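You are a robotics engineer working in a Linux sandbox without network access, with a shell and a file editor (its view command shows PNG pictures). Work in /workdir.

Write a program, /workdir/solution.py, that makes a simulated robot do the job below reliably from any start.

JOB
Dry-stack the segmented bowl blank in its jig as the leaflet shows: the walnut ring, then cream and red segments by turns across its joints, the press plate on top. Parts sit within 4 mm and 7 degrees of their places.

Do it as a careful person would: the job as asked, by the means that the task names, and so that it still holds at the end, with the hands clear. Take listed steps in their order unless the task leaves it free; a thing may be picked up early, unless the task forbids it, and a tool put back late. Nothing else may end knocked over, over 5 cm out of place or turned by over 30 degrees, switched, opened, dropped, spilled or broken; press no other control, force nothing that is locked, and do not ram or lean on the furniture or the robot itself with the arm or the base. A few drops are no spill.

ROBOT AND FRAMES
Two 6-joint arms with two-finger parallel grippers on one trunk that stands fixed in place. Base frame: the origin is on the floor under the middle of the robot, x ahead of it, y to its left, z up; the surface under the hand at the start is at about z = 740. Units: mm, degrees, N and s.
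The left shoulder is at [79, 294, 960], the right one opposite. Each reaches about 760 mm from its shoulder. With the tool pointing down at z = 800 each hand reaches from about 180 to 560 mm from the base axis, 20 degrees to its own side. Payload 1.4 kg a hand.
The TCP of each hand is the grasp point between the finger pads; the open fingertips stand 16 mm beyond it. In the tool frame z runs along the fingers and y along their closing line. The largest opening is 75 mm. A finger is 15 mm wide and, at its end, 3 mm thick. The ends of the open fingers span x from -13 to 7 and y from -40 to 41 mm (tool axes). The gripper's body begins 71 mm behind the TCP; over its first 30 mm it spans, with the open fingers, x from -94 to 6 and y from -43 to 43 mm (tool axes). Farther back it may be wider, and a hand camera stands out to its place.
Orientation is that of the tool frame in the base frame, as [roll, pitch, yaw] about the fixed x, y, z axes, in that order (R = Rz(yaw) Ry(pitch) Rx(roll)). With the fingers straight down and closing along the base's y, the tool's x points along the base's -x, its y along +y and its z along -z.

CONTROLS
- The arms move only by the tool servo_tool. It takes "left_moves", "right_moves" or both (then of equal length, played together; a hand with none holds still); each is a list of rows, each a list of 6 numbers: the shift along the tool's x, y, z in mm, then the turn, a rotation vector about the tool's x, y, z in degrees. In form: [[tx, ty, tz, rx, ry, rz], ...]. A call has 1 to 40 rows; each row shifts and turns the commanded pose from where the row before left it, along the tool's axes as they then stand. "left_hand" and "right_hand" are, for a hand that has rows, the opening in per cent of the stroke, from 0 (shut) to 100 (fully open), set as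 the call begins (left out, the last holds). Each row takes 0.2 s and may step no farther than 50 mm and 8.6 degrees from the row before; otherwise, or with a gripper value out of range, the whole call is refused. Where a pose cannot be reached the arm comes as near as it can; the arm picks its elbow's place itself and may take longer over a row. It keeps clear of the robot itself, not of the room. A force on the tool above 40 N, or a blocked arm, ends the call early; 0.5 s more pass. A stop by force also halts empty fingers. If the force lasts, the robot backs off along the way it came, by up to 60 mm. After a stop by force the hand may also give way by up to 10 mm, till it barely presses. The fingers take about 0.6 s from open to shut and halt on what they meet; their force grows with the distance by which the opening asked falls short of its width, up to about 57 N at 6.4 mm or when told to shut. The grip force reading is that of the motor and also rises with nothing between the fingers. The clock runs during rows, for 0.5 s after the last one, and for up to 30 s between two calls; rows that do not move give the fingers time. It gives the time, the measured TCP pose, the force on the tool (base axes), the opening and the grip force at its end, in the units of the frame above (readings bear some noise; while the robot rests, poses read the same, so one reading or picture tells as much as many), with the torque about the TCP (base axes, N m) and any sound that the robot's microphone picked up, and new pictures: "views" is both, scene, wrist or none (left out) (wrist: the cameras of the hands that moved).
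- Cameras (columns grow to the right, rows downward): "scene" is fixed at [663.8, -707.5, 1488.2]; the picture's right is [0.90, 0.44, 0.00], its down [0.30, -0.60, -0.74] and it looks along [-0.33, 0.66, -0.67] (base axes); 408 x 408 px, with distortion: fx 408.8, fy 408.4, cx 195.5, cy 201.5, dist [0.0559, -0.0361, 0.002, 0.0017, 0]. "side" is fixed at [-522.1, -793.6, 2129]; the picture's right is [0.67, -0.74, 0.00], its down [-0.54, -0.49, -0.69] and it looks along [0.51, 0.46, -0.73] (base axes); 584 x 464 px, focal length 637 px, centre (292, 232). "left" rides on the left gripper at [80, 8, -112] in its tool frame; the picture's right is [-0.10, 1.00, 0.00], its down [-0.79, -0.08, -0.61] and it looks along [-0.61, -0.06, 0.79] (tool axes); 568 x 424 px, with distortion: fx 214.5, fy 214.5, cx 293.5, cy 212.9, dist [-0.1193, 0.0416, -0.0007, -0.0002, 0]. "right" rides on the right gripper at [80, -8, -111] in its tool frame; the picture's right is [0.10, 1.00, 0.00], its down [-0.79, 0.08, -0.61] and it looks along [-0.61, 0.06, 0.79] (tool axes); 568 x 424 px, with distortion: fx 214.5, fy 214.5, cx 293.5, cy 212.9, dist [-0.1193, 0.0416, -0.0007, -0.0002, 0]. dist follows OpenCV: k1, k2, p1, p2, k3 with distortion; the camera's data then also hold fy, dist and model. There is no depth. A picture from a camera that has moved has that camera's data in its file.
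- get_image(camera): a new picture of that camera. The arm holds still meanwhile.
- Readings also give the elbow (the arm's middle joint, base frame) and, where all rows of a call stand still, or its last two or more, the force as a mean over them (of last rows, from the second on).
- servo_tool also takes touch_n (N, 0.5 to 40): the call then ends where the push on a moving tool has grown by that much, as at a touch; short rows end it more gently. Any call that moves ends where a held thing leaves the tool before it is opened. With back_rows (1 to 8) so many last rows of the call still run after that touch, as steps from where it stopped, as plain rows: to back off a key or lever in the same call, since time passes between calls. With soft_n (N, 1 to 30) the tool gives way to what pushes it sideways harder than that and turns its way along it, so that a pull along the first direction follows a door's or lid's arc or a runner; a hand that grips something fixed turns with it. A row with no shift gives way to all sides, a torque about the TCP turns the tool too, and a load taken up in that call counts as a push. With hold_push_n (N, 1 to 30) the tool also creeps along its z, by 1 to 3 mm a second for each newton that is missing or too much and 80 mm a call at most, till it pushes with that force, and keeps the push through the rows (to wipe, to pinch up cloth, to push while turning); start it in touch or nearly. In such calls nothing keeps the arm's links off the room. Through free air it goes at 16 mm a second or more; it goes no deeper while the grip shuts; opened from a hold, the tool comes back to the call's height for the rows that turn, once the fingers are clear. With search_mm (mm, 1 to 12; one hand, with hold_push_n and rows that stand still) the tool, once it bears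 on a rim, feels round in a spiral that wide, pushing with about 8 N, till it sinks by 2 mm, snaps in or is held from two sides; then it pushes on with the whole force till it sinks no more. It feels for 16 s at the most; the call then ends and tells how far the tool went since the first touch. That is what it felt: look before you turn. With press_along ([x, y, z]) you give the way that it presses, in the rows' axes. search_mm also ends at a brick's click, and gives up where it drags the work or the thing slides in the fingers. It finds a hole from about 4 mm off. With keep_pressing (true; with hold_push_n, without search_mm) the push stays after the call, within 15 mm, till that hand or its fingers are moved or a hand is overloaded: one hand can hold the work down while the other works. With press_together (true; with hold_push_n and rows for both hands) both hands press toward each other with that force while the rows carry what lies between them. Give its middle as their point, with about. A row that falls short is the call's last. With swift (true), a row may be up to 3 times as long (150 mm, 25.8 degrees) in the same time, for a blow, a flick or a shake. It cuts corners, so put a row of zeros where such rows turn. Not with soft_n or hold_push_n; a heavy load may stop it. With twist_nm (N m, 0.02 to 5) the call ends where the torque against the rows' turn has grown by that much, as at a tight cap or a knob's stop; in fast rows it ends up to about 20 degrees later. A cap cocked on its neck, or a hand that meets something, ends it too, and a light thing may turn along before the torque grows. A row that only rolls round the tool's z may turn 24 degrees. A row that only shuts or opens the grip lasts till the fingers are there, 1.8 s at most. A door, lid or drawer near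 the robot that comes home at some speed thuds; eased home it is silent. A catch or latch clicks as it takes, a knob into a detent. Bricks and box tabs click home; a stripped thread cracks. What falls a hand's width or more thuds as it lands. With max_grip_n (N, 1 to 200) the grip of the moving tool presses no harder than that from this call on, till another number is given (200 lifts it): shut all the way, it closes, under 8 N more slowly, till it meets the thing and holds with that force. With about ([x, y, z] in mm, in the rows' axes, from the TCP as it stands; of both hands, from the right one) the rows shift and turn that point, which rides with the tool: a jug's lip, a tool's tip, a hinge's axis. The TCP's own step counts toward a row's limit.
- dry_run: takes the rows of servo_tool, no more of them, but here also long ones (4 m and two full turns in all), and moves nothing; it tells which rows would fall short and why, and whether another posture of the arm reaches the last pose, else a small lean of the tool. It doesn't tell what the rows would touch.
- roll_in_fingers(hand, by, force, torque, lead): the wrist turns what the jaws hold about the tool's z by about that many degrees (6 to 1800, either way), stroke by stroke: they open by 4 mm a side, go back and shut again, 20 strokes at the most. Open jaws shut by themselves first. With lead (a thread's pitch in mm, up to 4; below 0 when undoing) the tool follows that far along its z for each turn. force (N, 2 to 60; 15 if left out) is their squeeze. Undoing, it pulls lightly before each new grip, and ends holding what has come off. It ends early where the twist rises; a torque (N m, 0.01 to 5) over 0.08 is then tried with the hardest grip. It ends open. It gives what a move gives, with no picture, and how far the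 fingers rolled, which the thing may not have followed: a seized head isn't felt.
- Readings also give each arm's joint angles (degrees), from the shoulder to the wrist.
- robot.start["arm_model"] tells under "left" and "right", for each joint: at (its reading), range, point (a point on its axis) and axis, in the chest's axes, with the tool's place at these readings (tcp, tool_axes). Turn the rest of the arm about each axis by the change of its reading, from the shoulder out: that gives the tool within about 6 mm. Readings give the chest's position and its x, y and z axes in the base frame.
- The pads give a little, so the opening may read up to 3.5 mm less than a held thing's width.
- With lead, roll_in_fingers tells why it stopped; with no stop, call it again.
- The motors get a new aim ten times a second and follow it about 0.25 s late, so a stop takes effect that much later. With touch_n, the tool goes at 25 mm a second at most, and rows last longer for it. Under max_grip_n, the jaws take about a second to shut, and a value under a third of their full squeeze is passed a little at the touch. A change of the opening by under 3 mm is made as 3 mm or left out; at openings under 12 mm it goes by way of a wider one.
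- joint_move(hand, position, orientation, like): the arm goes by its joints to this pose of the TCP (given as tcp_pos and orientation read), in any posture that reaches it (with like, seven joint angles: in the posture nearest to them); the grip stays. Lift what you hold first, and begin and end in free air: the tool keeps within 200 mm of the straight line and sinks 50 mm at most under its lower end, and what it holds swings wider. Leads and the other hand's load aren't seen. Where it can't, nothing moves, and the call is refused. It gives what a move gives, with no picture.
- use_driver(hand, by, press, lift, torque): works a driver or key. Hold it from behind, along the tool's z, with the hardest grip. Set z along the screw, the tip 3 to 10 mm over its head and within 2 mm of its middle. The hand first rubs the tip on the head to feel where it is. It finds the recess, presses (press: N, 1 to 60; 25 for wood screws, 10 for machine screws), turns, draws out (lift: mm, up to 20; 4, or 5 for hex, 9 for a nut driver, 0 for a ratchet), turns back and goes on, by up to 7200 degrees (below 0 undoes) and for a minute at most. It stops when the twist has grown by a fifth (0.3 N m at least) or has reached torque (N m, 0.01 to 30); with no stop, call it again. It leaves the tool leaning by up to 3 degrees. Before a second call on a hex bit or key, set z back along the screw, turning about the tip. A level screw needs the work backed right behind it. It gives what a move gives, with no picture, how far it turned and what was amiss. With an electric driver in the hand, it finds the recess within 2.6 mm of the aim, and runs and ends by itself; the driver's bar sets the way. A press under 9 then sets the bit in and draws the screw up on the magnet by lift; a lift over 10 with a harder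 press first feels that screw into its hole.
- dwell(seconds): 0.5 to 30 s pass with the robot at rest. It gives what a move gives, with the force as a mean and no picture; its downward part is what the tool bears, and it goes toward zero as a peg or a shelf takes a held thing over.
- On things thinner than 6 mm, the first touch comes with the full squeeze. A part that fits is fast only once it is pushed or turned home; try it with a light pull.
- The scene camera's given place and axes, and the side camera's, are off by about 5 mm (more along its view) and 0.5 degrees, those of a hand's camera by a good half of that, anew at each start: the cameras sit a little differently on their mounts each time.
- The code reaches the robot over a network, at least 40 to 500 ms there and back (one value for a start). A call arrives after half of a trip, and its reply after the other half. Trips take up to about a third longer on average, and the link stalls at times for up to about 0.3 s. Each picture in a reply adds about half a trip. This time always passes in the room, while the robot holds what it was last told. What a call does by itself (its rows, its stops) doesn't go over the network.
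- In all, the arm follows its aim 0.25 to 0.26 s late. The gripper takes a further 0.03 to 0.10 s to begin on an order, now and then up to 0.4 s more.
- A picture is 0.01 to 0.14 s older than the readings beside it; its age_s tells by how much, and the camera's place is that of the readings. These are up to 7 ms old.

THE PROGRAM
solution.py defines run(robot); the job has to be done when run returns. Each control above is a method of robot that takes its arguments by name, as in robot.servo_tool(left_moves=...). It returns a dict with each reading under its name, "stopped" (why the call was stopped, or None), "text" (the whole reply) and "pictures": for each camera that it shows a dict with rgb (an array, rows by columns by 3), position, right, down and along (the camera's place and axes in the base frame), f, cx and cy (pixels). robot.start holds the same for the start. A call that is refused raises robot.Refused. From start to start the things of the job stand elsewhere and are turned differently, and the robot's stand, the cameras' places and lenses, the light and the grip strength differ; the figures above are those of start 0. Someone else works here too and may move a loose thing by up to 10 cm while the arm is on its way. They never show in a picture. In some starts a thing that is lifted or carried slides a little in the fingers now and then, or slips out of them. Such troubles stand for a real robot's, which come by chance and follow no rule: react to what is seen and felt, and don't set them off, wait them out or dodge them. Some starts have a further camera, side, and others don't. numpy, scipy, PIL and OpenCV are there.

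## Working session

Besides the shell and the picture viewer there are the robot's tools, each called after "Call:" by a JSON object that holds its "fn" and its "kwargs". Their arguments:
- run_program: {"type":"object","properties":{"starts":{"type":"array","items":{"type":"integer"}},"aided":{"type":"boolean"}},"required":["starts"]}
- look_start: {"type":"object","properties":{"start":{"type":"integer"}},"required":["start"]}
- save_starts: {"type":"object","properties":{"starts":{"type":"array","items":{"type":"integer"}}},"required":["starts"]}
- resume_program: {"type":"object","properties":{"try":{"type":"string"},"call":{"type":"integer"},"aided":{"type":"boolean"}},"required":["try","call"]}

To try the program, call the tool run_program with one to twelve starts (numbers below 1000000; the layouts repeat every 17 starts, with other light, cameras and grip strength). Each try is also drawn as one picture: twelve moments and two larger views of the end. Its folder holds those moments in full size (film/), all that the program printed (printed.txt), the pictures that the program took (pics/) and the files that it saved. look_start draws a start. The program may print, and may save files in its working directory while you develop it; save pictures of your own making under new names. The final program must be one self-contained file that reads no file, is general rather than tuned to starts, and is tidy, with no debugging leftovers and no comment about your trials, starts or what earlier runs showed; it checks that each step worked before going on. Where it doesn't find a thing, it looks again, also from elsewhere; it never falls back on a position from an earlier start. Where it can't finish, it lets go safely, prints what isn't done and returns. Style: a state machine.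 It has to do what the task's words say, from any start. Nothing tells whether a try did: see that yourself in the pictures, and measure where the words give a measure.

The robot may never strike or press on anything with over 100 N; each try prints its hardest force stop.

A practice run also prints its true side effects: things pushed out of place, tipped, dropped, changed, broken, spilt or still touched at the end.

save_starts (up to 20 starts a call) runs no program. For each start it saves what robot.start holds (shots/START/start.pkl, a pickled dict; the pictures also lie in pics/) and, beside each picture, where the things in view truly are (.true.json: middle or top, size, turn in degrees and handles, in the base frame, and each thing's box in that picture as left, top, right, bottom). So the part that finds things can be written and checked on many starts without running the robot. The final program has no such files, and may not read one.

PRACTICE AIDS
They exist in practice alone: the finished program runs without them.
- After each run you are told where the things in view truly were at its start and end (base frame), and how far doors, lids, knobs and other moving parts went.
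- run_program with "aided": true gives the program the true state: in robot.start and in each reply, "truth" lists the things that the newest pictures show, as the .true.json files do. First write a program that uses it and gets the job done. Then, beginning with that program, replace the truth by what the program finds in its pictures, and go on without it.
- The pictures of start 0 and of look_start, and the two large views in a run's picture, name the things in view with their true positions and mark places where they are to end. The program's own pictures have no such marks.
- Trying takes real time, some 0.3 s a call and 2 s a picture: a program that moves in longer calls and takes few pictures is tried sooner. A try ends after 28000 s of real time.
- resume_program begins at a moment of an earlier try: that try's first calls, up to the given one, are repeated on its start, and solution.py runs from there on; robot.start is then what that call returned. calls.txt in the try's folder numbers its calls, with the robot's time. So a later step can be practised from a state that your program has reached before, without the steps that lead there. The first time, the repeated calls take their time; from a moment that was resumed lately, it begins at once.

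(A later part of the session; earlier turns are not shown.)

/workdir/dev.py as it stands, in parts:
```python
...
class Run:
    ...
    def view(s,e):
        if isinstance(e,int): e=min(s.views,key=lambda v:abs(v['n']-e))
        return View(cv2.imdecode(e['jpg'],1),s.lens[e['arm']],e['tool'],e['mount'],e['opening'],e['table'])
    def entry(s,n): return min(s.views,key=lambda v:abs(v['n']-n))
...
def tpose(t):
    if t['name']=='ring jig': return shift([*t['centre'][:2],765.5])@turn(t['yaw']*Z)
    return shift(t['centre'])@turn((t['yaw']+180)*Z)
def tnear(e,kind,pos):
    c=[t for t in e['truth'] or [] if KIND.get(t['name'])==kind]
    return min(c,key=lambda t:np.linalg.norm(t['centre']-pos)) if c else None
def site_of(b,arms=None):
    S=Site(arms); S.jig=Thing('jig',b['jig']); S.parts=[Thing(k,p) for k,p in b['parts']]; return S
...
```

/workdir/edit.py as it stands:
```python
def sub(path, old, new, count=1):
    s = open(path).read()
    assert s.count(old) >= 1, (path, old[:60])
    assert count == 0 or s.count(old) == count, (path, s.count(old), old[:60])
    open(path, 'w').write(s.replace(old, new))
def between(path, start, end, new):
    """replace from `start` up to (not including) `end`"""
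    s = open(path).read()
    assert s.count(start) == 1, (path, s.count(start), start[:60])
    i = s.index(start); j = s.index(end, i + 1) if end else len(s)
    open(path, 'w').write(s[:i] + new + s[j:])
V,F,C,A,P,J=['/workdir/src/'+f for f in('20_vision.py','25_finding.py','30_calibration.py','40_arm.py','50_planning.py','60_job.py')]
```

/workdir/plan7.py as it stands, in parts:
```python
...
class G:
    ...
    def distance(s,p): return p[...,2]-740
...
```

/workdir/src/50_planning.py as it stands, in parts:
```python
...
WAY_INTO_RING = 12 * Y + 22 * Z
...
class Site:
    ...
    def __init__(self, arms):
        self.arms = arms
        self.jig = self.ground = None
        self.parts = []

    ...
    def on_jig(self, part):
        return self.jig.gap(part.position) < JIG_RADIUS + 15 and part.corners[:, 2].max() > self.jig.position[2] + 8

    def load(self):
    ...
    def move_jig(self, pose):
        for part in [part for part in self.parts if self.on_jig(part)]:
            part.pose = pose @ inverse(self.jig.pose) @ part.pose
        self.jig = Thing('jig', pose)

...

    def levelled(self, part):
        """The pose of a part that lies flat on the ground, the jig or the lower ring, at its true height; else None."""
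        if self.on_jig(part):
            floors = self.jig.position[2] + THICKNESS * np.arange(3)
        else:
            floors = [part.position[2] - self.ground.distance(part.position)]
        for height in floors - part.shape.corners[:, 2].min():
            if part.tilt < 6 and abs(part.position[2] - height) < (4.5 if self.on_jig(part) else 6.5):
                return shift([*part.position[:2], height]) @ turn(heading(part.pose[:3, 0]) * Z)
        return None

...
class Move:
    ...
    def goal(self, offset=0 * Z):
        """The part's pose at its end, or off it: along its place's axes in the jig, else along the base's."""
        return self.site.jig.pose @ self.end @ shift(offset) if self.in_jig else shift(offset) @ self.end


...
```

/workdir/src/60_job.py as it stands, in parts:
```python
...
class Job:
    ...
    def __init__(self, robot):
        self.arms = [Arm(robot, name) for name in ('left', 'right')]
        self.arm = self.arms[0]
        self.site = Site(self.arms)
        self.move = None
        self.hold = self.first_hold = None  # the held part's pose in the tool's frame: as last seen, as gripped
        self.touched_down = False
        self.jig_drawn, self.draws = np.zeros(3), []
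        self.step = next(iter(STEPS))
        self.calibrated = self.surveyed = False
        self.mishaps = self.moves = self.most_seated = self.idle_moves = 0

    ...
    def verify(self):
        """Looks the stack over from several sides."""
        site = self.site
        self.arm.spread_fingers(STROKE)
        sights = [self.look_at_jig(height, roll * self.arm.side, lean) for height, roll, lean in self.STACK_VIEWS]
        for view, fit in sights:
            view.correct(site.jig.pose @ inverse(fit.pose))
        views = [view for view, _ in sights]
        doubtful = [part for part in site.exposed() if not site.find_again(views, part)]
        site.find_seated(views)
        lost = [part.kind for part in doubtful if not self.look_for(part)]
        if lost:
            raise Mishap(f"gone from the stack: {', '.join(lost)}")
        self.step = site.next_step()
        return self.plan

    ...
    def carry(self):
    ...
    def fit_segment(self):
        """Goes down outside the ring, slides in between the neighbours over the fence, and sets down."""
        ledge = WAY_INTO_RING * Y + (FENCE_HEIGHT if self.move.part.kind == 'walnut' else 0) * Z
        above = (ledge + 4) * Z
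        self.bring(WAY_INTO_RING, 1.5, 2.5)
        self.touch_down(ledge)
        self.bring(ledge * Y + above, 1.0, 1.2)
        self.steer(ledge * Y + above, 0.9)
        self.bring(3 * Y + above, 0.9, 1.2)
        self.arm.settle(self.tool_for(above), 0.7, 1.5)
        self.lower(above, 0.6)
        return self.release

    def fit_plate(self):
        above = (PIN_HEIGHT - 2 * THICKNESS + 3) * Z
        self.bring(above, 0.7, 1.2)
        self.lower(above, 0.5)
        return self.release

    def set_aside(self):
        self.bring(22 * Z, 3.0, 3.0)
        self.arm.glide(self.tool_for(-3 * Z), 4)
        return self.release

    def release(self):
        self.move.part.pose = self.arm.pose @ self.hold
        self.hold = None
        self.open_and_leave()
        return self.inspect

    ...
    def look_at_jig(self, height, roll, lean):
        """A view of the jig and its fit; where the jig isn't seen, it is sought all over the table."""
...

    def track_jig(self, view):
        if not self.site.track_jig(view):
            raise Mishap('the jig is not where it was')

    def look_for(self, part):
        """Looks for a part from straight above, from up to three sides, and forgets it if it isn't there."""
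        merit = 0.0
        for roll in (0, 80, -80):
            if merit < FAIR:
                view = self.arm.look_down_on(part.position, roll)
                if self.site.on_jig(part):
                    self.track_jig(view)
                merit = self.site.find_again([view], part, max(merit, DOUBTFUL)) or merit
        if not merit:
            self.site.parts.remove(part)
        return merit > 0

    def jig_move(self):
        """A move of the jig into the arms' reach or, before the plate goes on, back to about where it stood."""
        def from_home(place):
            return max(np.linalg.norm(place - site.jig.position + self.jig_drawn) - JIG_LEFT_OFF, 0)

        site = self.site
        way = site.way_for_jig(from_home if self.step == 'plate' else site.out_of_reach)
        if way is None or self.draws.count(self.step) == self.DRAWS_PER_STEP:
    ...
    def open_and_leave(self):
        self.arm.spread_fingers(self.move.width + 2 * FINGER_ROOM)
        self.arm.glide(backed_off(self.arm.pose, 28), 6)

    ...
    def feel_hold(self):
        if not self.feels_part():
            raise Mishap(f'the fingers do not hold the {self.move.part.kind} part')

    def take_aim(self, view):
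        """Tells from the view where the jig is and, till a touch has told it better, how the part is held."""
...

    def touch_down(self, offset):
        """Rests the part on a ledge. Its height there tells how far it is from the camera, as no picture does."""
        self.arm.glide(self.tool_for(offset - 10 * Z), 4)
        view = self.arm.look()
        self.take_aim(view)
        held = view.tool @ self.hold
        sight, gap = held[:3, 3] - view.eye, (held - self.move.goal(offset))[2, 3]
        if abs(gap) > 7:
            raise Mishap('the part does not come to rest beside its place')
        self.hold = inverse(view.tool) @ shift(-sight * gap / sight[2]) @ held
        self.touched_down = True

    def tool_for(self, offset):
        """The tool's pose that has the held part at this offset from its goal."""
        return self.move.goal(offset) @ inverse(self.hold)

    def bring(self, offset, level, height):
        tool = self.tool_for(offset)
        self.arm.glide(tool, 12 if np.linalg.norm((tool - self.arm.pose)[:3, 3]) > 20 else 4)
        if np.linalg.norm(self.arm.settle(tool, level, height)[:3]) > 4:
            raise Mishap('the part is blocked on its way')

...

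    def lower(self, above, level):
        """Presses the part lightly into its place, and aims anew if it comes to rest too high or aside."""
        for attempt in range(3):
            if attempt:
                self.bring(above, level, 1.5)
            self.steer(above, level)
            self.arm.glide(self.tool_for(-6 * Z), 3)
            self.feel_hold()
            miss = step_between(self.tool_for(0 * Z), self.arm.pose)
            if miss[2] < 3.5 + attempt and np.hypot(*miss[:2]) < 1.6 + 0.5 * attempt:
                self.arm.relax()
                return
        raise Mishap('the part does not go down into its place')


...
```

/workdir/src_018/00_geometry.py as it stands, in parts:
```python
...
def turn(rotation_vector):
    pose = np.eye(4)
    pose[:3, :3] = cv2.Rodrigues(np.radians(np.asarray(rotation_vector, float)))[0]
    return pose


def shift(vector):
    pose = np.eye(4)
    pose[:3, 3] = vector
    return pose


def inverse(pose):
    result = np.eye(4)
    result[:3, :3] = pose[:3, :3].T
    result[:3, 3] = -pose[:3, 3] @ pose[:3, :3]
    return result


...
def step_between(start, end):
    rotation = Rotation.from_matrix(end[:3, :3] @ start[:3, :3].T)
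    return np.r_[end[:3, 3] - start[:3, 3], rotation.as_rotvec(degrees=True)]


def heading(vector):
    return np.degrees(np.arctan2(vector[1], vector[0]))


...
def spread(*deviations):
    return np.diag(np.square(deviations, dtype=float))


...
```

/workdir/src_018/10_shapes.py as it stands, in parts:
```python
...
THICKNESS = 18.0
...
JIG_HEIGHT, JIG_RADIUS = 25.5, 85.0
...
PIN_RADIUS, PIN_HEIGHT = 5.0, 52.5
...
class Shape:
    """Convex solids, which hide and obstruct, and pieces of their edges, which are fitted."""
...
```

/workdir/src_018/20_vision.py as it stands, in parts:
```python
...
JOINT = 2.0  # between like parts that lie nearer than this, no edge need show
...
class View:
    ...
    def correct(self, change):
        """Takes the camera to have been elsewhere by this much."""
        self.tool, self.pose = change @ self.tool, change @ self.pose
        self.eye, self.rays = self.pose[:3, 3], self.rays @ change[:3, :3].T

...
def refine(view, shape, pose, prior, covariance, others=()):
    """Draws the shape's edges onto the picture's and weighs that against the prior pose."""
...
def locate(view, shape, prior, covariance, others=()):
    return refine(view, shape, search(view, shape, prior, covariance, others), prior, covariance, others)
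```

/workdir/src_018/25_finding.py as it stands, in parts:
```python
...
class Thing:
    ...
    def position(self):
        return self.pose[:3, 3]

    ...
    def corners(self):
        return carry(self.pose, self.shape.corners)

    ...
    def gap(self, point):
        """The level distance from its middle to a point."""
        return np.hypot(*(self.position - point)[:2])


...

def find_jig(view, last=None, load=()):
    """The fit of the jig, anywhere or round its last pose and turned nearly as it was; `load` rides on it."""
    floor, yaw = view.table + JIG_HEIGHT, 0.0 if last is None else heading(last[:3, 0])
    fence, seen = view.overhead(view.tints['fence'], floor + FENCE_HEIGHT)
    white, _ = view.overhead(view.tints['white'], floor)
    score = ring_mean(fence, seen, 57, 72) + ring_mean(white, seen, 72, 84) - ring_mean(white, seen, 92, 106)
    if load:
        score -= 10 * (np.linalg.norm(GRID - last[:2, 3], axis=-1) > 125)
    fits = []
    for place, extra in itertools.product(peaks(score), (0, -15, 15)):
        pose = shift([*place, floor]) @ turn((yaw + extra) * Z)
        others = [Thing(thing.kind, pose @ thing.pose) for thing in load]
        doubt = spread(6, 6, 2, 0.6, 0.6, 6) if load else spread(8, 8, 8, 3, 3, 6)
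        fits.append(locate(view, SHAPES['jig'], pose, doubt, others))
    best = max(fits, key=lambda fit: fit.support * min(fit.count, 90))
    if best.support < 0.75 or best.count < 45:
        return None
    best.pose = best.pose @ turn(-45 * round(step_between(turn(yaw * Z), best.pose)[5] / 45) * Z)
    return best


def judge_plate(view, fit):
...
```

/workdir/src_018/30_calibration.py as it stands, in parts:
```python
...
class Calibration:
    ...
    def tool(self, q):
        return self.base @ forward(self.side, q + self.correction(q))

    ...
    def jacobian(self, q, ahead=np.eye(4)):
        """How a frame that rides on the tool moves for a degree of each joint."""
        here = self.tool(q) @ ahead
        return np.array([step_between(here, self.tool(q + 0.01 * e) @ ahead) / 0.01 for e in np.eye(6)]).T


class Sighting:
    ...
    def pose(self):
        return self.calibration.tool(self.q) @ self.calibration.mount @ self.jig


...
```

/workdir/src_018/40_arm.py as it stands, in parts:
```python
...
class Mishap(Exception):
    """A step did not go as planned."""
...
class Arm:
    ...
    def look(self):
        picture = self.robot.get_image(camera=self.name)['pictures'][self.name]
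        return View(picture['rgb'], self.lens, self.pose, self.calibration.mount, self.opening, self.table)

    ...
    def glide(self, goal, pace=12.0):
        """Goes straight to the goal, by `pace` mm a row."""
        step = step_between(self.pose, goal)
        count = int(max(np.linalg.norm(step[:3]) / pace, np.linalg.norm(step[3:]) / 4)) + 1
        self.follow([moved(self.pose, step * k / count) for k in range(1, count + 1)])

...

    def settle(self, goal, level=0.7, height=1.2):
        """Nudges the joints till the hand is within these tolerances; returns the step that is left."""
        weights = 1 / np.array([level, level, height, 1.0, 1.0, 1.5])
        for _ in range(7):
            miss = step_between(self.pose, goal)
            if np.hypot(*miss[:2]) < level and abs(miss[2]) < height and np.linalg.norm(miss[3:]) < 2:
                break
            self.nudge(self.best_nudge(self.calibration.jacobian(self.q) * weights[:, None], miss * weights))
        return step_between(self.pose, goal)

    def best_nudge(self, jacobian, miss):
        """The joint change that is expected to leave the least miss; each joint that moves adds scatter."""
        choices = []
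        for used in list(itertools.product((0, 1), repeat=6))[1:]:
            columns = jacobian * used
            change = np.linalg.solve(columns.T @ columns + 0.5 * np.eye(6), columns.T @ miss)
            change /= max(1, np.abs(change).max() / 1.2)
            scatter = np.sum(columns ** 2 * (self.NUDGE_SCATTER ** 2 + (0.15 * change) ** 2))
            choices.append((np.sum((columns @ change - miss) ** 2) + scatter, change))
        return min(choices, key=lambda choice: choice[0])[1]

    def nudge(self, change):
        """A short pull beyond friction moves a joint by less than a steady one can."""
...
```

View /workdir/v/show.png

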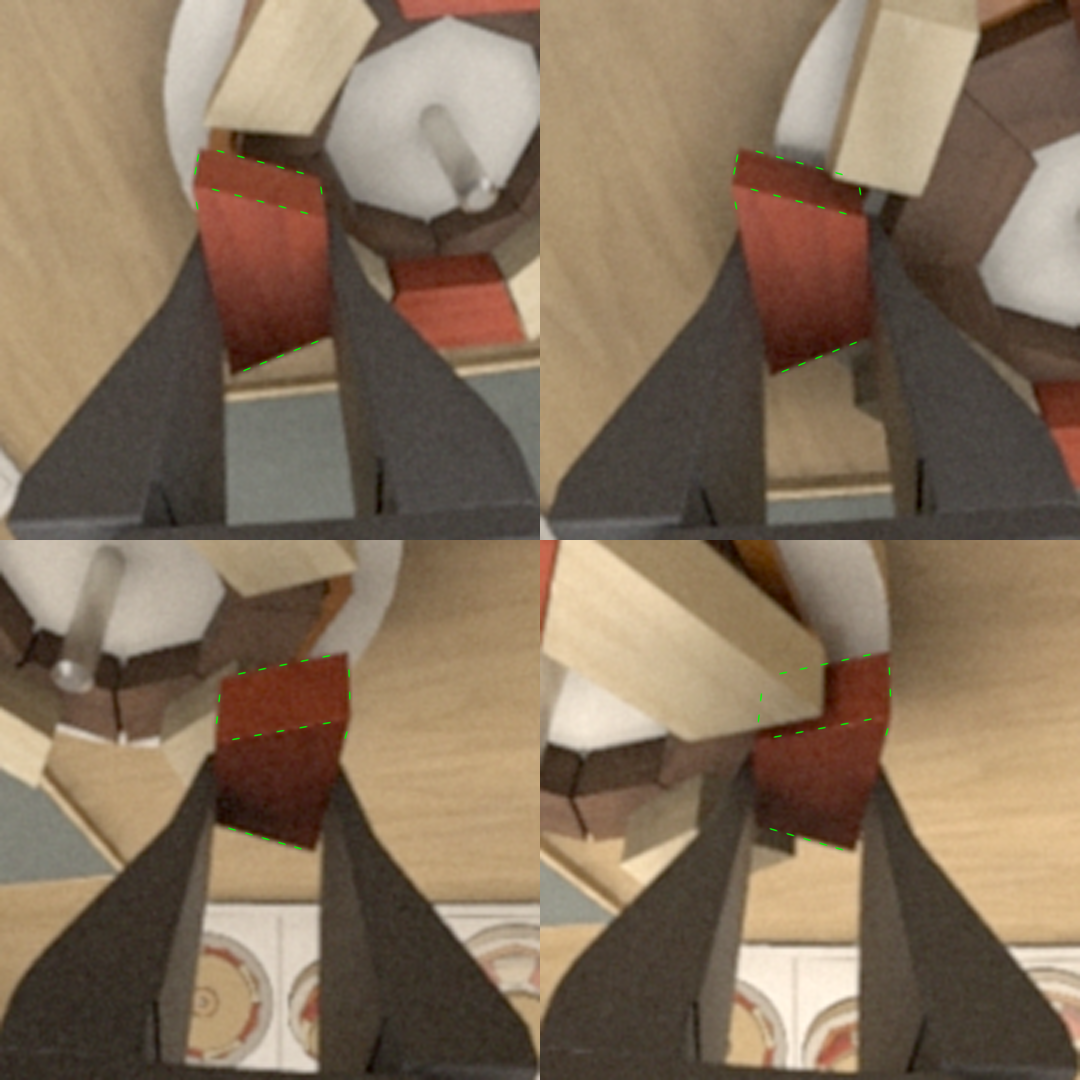

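```bash
cd /workdir && python - <<'E'
from edit import *
sub(F,'''def find_jig(view, last=None, load=()):''','''def loaded_jig(load):
    """The jig and what lies on it as one shape; the load's poses are in the jig's frame."""
    things, pieces = [Thing('jig', np.eye(4)), *load], []
    for thing in things:
        shape, axes = thing.shape, thing.pose[:3, :3].T
        points = carry(thing.pose, shape.points)
        plain = [other.distance(points) > JOINT for other in things if other.shape is shape and other is not thing]
        pieces += itertools.compress(zip(points, shape.tangents @ axes, shape.normals @ axes, shape.others @ axes,
                                         shape.tints, shape.spans), np.all([np.ones(len(points)), *plain], axis=0))
    return Shape([carry(thing.pose, solid) for thing in things for solid in thing.shape.solids], pieces)


def find_jig(view, last=None, load=()):''')
E
cat > jig1.py <<'E'
from dev import *
# aim error at each picture after touch-down with different ways to track the jig
def plain(v,S,level,yd,held):
    return locate(v,S.jig.shape,level,spread(2.5,2.5,1.2,.4,.4,yd),S.others(S.jig))
def whole(v,S,level,yd,held):
    load=[Thing(p.kind,inverse(S.jig.pose)@p.pose) for p in S.parts if p is not held and S.on_jig(p)]
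    return locate(v,loaded_jig(load),level,spread(2.5,2.5,1.2,.4,.4,yd),[held])
def both(v,S,level,yd,held,k=1):
    r=whole(v,S,level,yd,held).pose
    others=[p if p is held else Thing(p.kind,r@inverse(S.jig.pose)@p.pose) for p in S.parts]
    return refine(v,S.jig.shape,r,r,spread(k*.5,k*.5,k*.4,k*.15,k*.15,yd/2),others)
M=dict(plain=plain,whole=whole,both=both)
out=[]
for name in sys.argv[1:]:
    R=Run(name); seq=[]
    for k,e in enumerate(R.log):
        if e['type']=='take_aim':
            V=R.entry(e['n'])
            if V['state']=='carry': seq=[]; continue
            if V['state']=='fit_segment': seq.append((V,e['after']))
        if e['type']=='state' and e['name']=='fit_segment' and len(seq)>1:
            res={m:[] for m in M}; hold={}
            for i,(V,A) in enumerate(seq[:1]+seq[1:][-2:]):
                v=R.view(V); B=V['before']; S=site_of(B); held=S.parts[B['part']]; held.pose=v.tool@A['hold']; end=inverse(A['jig'])@A['goal']
                level=shift([*S.jig.position[:2],v.table+JIG_HEIGHT])@turn(heading(S.jig.pose[:3,0])*Z)
                yd=.05 if any(p.position[2]>THICKNESS for p in S.load()) else 1.
                t=tnear(V,held.kind,held.position); J=tnear(V,'jig',held.position)
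                for m,f in M.items():
                    t0=time.time(); fit=f(v,S,level,yd,held); dt=time.time()-t0; goal=fit.pose@end
                    if i==0:
                        sight=held.position-v.eye; gap=held.position[2]-(goal@shift([0,12,5*(held.kind=='walnut')]))[2,3]
                        hold[m]=inverse(v.tool)@shift(-sight*gap/sight[2])@held.pose
                    elif t and J:
                        Jt=tpose(J); Jt=Jt@turn(-45*round(step_between(fit.pose,Jt)[5]/45)*Z)
                        true=step_between(np.eye(4),inverse(Jt@end)@tpose(t)); true[5]=(true[5]+90)%180-90
                        err=(step_between(np.eye(4),inverse(goal)@v.tool@hold[m])-true)[[0,1,2,5]]
                        out.append((name,V['n'],held.kind,m,err,fit.support,fit.count,dt))
pickle.dump(out,open(f'/tmp/jig1_{sys.argv[1]}.pkl','wb'))
E
export OMP_NUM_THREADS=1; (python jig1.py 020_start33 020_start27 020_start14 020_start17 & python jig1.py 020_start4 020_start11 020_start30; wait); python - <<'E'
import pickle,glob,numpy as np
np.set_printoptions(precision=2,suppress=True)
O=sum((pickle.load(open(f,'rb')) for f in glob.glob('/tmp/jig1_*.pkl')),[])
for kinds in(['walnut'],['cream','red']):
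  for m in dict.fromkeys(o[3] for o in O):
    o=[x for x in O if x[3]==m and x[2] in kinds and abs(x[4]).max()<12]; E=np.array([x[4] for x in o])
    print(kinds[0],m,len(o),'mean',E.mean(0),'sd',E.std(0),'max',abs(E).max(0),'support',np.percentile([x[5] for x in o],[0,5,50]),'count',np.percentile([x[6] for x in o],[0,5,50]),'t %.2f'%np.mean([x[7] for x in o]))
E
```

```text
walnut plain 112 mean [ 0.08 -0.07 -0.56 -0.02] sd [0.54 0.44 0.39 0.49] max [1.64 1.19 1.87 1.83] support [0.84 0.87 0.96] count [ 84.    91.55 132.5 ] t 0.12
walnut whole 112 mean [ 0.12  0.   -0.49 -0.04] sd [0.51 0.42 0.4  0.51] max [1.64 1.   1.86 1.79] support [0.78 0.83 0.92] count [148.   159.55 204.  ] t 0.10
walnut both 112 mean [ 0.08 -0.05 -0.54 -0.03] sd [0.5  0.43 0.38 0.49] max [1.66 1.13 1.89 1.83] support [0.85 0.87 0.95] count [ 87.    95.55 132.5 ] t 0.12
cream plain 135 mean [ 0.17 -0.13 -0.08 -0.07] sd [0.74 0.45 0.58 0.47] max [3.12 1.35 2.33 1.35] support [0.74 0.88 0.97] count [42. 44. 69.] t 0.09
cream whole 135 mean [ 0.06  0.11 -0.3  -0.07] sd [0.63 0.49 0.5  0.47] max [1.67 1.61 2.71 1.3 ] support [0.61 0.81 0.89] count [196.  212.1 261. ] t 0.15
cream both 135 mean [ 0.13 -0.06 -0.26 -0.07] sd [0.6  0.45 0.52 0.47] max [1.34 1.45 2.51 1.3 ] support [0.71 0.88 0.96] count [39.  45.4 68. ] t 0.17
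```

```bash
cd /workdir && python - <<'E'
from edit import *
sub(F,'''def find_jig(view, last=None, load=()):''','''def find_turn(view, load, pose):
    """How far the jig is turned from this pose, as its load shows even where it hides the fence."""
    shape, doubt = loaded_jig(load), spread(1.5, 1.5, 1, 0.3, 0.3, 5)
    fits = [locate(view, shape, pose @ turn(yaw * Z), doubt) for yaw in (0, -14, 14, -28, 28)]
    turns = np.array([step_between(pose, fit.pose)[5] for fit in fits])
    return turns[np.argmax([fit.support for fit in fits] - 0.002 * np.abs(turns))]


def find_jig(view, last=None, load=()):''')
sub(F,'''    best.pose = best.pose @ turn(-45 * round(step_between(turn(yaw * Z), best.pose)[5] / 45) * Z)
''','''    best.pose = best.pose @ turn(-45 * round(step_between(turn(yaw * Z), best.pose)[5] / 45) * Z)
    if load:
        best.pose = best.pose @ turn(find_turn(view, load, best.pose) * Z)
''')
between(P,"    def track_jig(self, view):","    def levelled(self, part):",'''    def track_jig(self, view):
        """The fit of the jig where it stood, or else round there. Under the upper ring its fence tells no yaw."""
        load, loose = self.load(), [part for part in self.parts if not self.on_jig(part)]
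        level = shift([*self.jig.position[:2], view.table + JIG_HEIGHT]) @ turn(heading(self.jig.pose[:3, 0]) * Z)
        yaw_doubt = 0.05 if any(part.position[2] > THICKNESS for part in load) else 1.0
        rough = locate(view, loaded_jig(load), level, spread(2.5, 2.5, 1.2, 0.4, 0.4, yaw_doubt), loose).pose
        fit = refine(view, self.jig.shape, rough, rough, spread(0.5, 0.5, 0.4, 0.15, 0.15, yaw_doubt / 2),
                     loose + [Thing(part.kind, rough @ part.pose) for part in load])
        if fit.support < 0.7:
            fit = find_jig(view, level, load)
        if fit:
            self.move_jig(fit.pose)
        return fit

    def align(self, views):
        """Follows a turn of the jig, and makes the views agree on where it stands."""
        turned = np.median([find_turn(view, self.load(), self.jig.pose) for view in views])
        if abs(turned) > 1:
            self.move_jig(self.jig.pose @ turn(turned * Z))
        for view, fit in [(view, self.track_jig(view)) for view in views]:
            if fit:
                view.correct(self.jig.pose @ inverse(fit.pose))

''')
sub(P,"        self.jig = self.ground = None\n","        self.jig = self.ground = self.in_hand = None\n")
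sub(P,'''        return self.jig.gap(part.position) < JIG_RADIUS + 15 and part.corners[:, 2].max() > self.jig.position[2] + 8
''','''        return (part is not self.in_hand and self.jig.gap(part.position) < JIG_RADIUS + 15
                and part.corners[:, 2].max() > self.jig.position[2] + 8)
''')
sub(J,'''        sights = [self.look_at_jig(height, roll * self.arm.side, lean) for height, roll, lean in self.STACK_VIEWS]
        for view, fit in sights:
            view.correct(site.jig.pose @ inverse(fit.pose))
        views = [view for view, _ in sights]
''','''        views = [self.look_at_jig(height, roll * self.arm.side, lean)[0] for height, roll, lean in self.STACK_VIEWS]
        site.align(views)
''')
sub(J,"        self.touched_down = False\n        self.feel_hold()","        self.site.in_hand, self.touched_down = move.part, False\n        self.feel_hold()")
sub(J,"        self.hold = None\n        self.open_and_leave()","        self.hold = self.site.in_hand = None\n        self.open_and_leave()")
sub(J,"            self.hold = None\n        if 5 <","            self.hold = self.site.in_hand = None\n        if 5 <")
between(J,"        above = (ledge + 4) * Z","    def fit_plate(self):",'''        above = (ledge + 4.5) * Z
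        self.touch_down(ledge)
        self.bring(ledge * Y + above, 1.0)
        self.steer(ledge * Y + above, 0.9)
        self.bring(3 * Y + above, 0.9)
        self.arm.settle(self.tool_for(above), 0.7)
        self.lower(above, 0.6)
        return self.release

''')
sub(J,'''        above = (PIN_HEIGHT - 2 * THICKNESS + 3) * Z
        self.bring(above, 0.7, 1.2)
''','''        above = (PIN_HEIGHT - 2 * THICKNESS + 3.5) * Z
        self.bring(above, 0.7)
''')
sub(J,"self.bring(22 * Z, 3.0, 3.0)","self.bring(22 * Z, 2.0, 4.0)")
between(J,"    def touch_down(self, offset):","    def tool_for(self, offset):",'''    def touch_down(self, ledge):
        """Rests the part on a ledge. Its height there tells how far it is from the camera, as no picture does."""
        for _ in range(3):
            self.bring(WAY_INTO_RING, 1.3, 3.5)
            self.arm.glide(self.tool_for(ledge - 10 * Z), 4)
            view = self.arm.look()
            self.take_aim(view)
            held = view.tool @ self.hold
            miss, sight = (held - self.move.goal(ledge))[:3, 3], held[:3, 3] - view.eye
            if np.hypot(*miss[:2]) < 4.5 and abs(miss[2]) < 7:
                self.hold = inverse(view.tool) @ shift(-sight * miss[2] / sight[2]) @ held
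                self.touched_down = True
                return
            self.arm.glide(shift(15 * Z) @ self.arm.pose, 4)
        raise Mishap('the part does not come to rest beside its place')

''')
between(J,"    def bring(self, offset, level, height):","    def lower(self, above, level):",'''    def bring(self, offset, level, height=2.0):
        tool = self.tool_for(offset)
        self.arm.glide(tool, 12 if np.linalg.norm((tool - self.arm.pose)[:3, 3]) > 20 else 4)
        miss = self.arm.settle(tool, level, height)
        if np.hypot(*miss[:2]) > 4 or abs(miss[2]) > 2.5 * height:
            raise Mishap('the part is blocked on its way')

    def steer(self, offset, level):
        """Corrects the held part's place by pictures till it is within the tolerance."""
        for _ in range(3):
            self.take_aim(self.arm.look())
            miss = step_between(self.arm.pose, self.tool_for(offset))
            if np.linalg.norm(miss) > 5:
                self.bring(offset, level)
                continue
            if np.hypot(*miss[:2]) > 1.3 * level:
                self.arm.settle(self.tool_for(offset), level)
            if np.hypot(*miss[:2]) < 2.2 * level:
                return

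''')
sub(J,"self.bring(above, level, 1.5)","self.bring(above, level)")
between(A,"    def settle(self, goal, level=0.7, height=1.2):","    def best_nudge",'''    def settle(self, goal, level, height=2.0):
        """Nudges the joints till the hand is within these tolerances, or at last twice them; returns what is left."""
        weights = 1 / np.array([level, level, height, 1.0, 1.0, 1.5])
        for slack in (1, 1, 1, 1.2, 1.4, 1.6, 1.8, 2, 2):
            miss = step_between(self.pose, goal)
            if max(np.hypot(*miss[:2]) / level, abs(miss[2]) / height, np.linalg.norm(miss[3:]) / 2) < slack:
                break
            self.nudge(self.best_nudge(self.calibration.jacobian(self.q) * weights[:, None], miss * weights))
        return step_between(self.pose, goal)

''')
E
grep -n "settle(" src/*.py; cat > trn0.py <<'E'
from dev import *
# replay verifies: yaw found by align against the truth
for name in sys.argv[1:]:
    R=Run(name); out=[]
    for st in [e for e in R.log if e['type']=='state' and e['name']=='verify']:
        E=[e for e in R.views if e['state']=='verify' and e['n']<=st['n']]; k=max(i for i,e in enumerate(E) if i==0 or e['n']-E[i-1]['n']>3); E=E[k:k+3]
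        S=site_of(E[0]['before']); V=[R.view(e) for e in E]; J=tnear(E[-1],'jig',S.jig.position)
        if not J: continue
        err=lambda: (heading(S.jig.pose[:3,0])-J['yaw']+22.5)%45-22.5
        e0=err(); [S.track_jig(v) for v in V]; e1=err(); t=[find_turn(v,S.load(),S.jig.pose) for v in V]; S.align(V)
        out.append(f"{st['n']}({len(S.load())}):{e0:.1f}>{e1:.1f}[{np.median(t):.1f}]>{err():.1f}")
    print(name,*out)
E
export OMP_NUM_THREADS=1; (python trn0.py 020_start16 020_start14 & python trn0.py 020_start30 020_start27; wait)
```

```text
src/40_arm.py:110:    def settle(self, goal, level, height=2.0):
src/60_job.py:193:        self.arm.settle(self.tool_for(above), 0.7)
src/60_job.py:326:        self.arm.settle(above, 2.0, 3.0)
src/60_job.py:330:            miss = self.arm.settle(tool, 1.8, 1.2)
src/60_job.py:397:        miss = self.arm.settle(tool, level, height)
src/60_job.py:410:                self.arm.settle(self.tool_for(offset), level)
020_start16 76(0):-8.0>0.2[-0.1]>0.2 369(8):0.0>-0.0[-0.2]>-0.0 449(10):0.0>-0.0[0.0]>-0.0 525(11):-0.0>-0.1[-0.0]>-0.1 615(12):-0.0>-0.0[0.0]>-0.0 659(13):-0.0>-0.1[-0.0]>-0.1 705(14):-0.1>-0.2[-0.1]>-0.3 840(16):-0.1>-0.1[-0.0]>-0.1 863(16):-1.1>-0.8[1.1]>0.4 884(16):-3.1>-2.7[1.2]>-1.4 1003(13):-3.0>-2.9[0.1]>-2.9 1084(11):-3.0>-2.9[0.9]>-2.7 1161(12):-2.9>-3.0[-0.1]>-3.1 1332(16):-2.8>-2.8[0.0]>-2.8 1360(16):-5.8>-5.7[3.4]>-2.3 1381(16):-14.8>-14.8[8.6]>-6.2
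020_start14 75(0):-4.8>-0.1[-0.0]>-0.1 231(4):-0.3>-0.0[-0.2]>-0.0 389(8):-0.3>-0.0[0.0]>-0.1 523(11):-0.0>0.1[0.1]>0.2 621(12):-0.0>-0.1[-0.0]>-0.1 666(12):-0.1>0.0[-0.1]>0.1 858(16):-0.1>0.1[-0.0]>0.2 889(17):-0.1>-0.0[0.0]>0.0
020_start30 77(0):-1.4>-0.3[-0.0]>-0.3 276(6):-0.3>-0.4[0.1]>-0.4 362(8):-0.4>-0.2[-0.1]>-0.2 382(8):-0.3>-0.6[-0.0]>-0.6 543(11):-0.5>-0.5[-0.0]>-0.5 657(12):-0.5>-0.4[0.0]>-0.3 706(13):-0.5>-0.6[-0.1]>-0.7 803(14):-0.5>-0.4[0.1]>-0.3 887(13):-0.5>-0.4[0.0]>-0.3 972(15):-0.5>-0.6[-0.0]>-0.6 1149(16):-0.5>-0.3[-0.3]>-0.1 1236(15):-0.5>-0.5[0.0]>-0.6 1325(14):-0.5>-0.4[0.0]>-0.4 1364(14):-0.5>-0.6[-0.0]>-0.6 1446(16):-0.5>-0.3[0.1]>-0.3 1467(16):-1.5>-1.1[0.8]>-0.8 1504(17):-1.5>-1.4[0.1]>-1.4
020_start27 77(0):-8.3>0.2[-0.1]>0.2 128(1):0.1>0.2[0.1]>0.2 236(3):-0.0>-0.0[-0.4]>0.0 439(8):0.1>0.2[0.1]>0.2 488(9):0.1>0.1[0.2]>0.1 533(10):0.1>0.2[0.0]>0.2 571(11):0.1>0.1[-0.0]>0.2 648(12):0.1>0.1[0.0]>0.1 687(12):0.1>0.1[0.0]>0.1 774(14):0.1>0.1[0.4]>0.1 960(16):0.0>0.2[-0.1]>0.2 983(16):0.0>-0.2[-0.2]>-0.2 1014(17):0.0>0.0[-0.1]>-0.0
```

```bash
cd /workdir && ls && wc -l src/*.py && cp -r src src_021 && cat build.py
```

```text
a1.py
aim0.py
aim1.py
aim2.py
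aim3.py
aim4.py
aim5.py
an1.py
an2.py
an3.py
board.py
body0.py
body1.py
body2.py
body3.py
body4.py
body5.py
build.py
chk1.py
chk10.py
chk2.py
chk3.py
chk4.py
chk5.py
chk6.py
chk7.py
chk8.py
chk9.py
cream0.py
cream1.py
crp0.py
crp1.py
dev.py
dims.py
drw0.py
edit.py
far0.py
find0.py
find1.py
find2.py
find3.py
grp0.py
hid0.py
hook.py
jig0.py
jig1.py
kin0.py
mea0.py
nud0.py
nud1.py
pics
plan0.py
plan1.py
plan2.py
plan3.py
plan4.py
plan5.py
plan6.py
plan7.py
plot.py
pr.sh
pr2.sh
probe_base.py
probe_ctl.py
runs
sheet.py
shots
show1.py
show2.py
show3.py
show4.py
show5.py
show6.py
slip0.py
solution.py
src
src_016
src_018
start0
struct.pkl
struct_fit.py
struct_fit2.py
tch0.py
tint0.py
tint1.py
tint2.py
trn0.py
truth.py
v
ver0.py
vis0.py
  135 src/00_geometry.py
  144 src/10_shapes.py
  254 src/20_vision.py
  364 src/25_finding.py
   98 src/30_calibration.py
  211 src/40_arm.py
  430 src/50_planning.py
  430 src/60_job.py
 2066 total
import glob, sys
s = ''.join(open(f).read() for f in sorted(glob.glob('/workdir/src/*.py')))
if len(sys.argv) > 1:
    s += f'\nDEV_MOVES, DEV_MISHAPS = {sys.argv[1]}, {sys.argv[2]}\n' + open('/workdir/hook.py').read()
open('/workdir/solution.py', 'w').write(s)
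compile(s, 'solution.py', 'exec'); print(s.count('\n'), 'lines')
```

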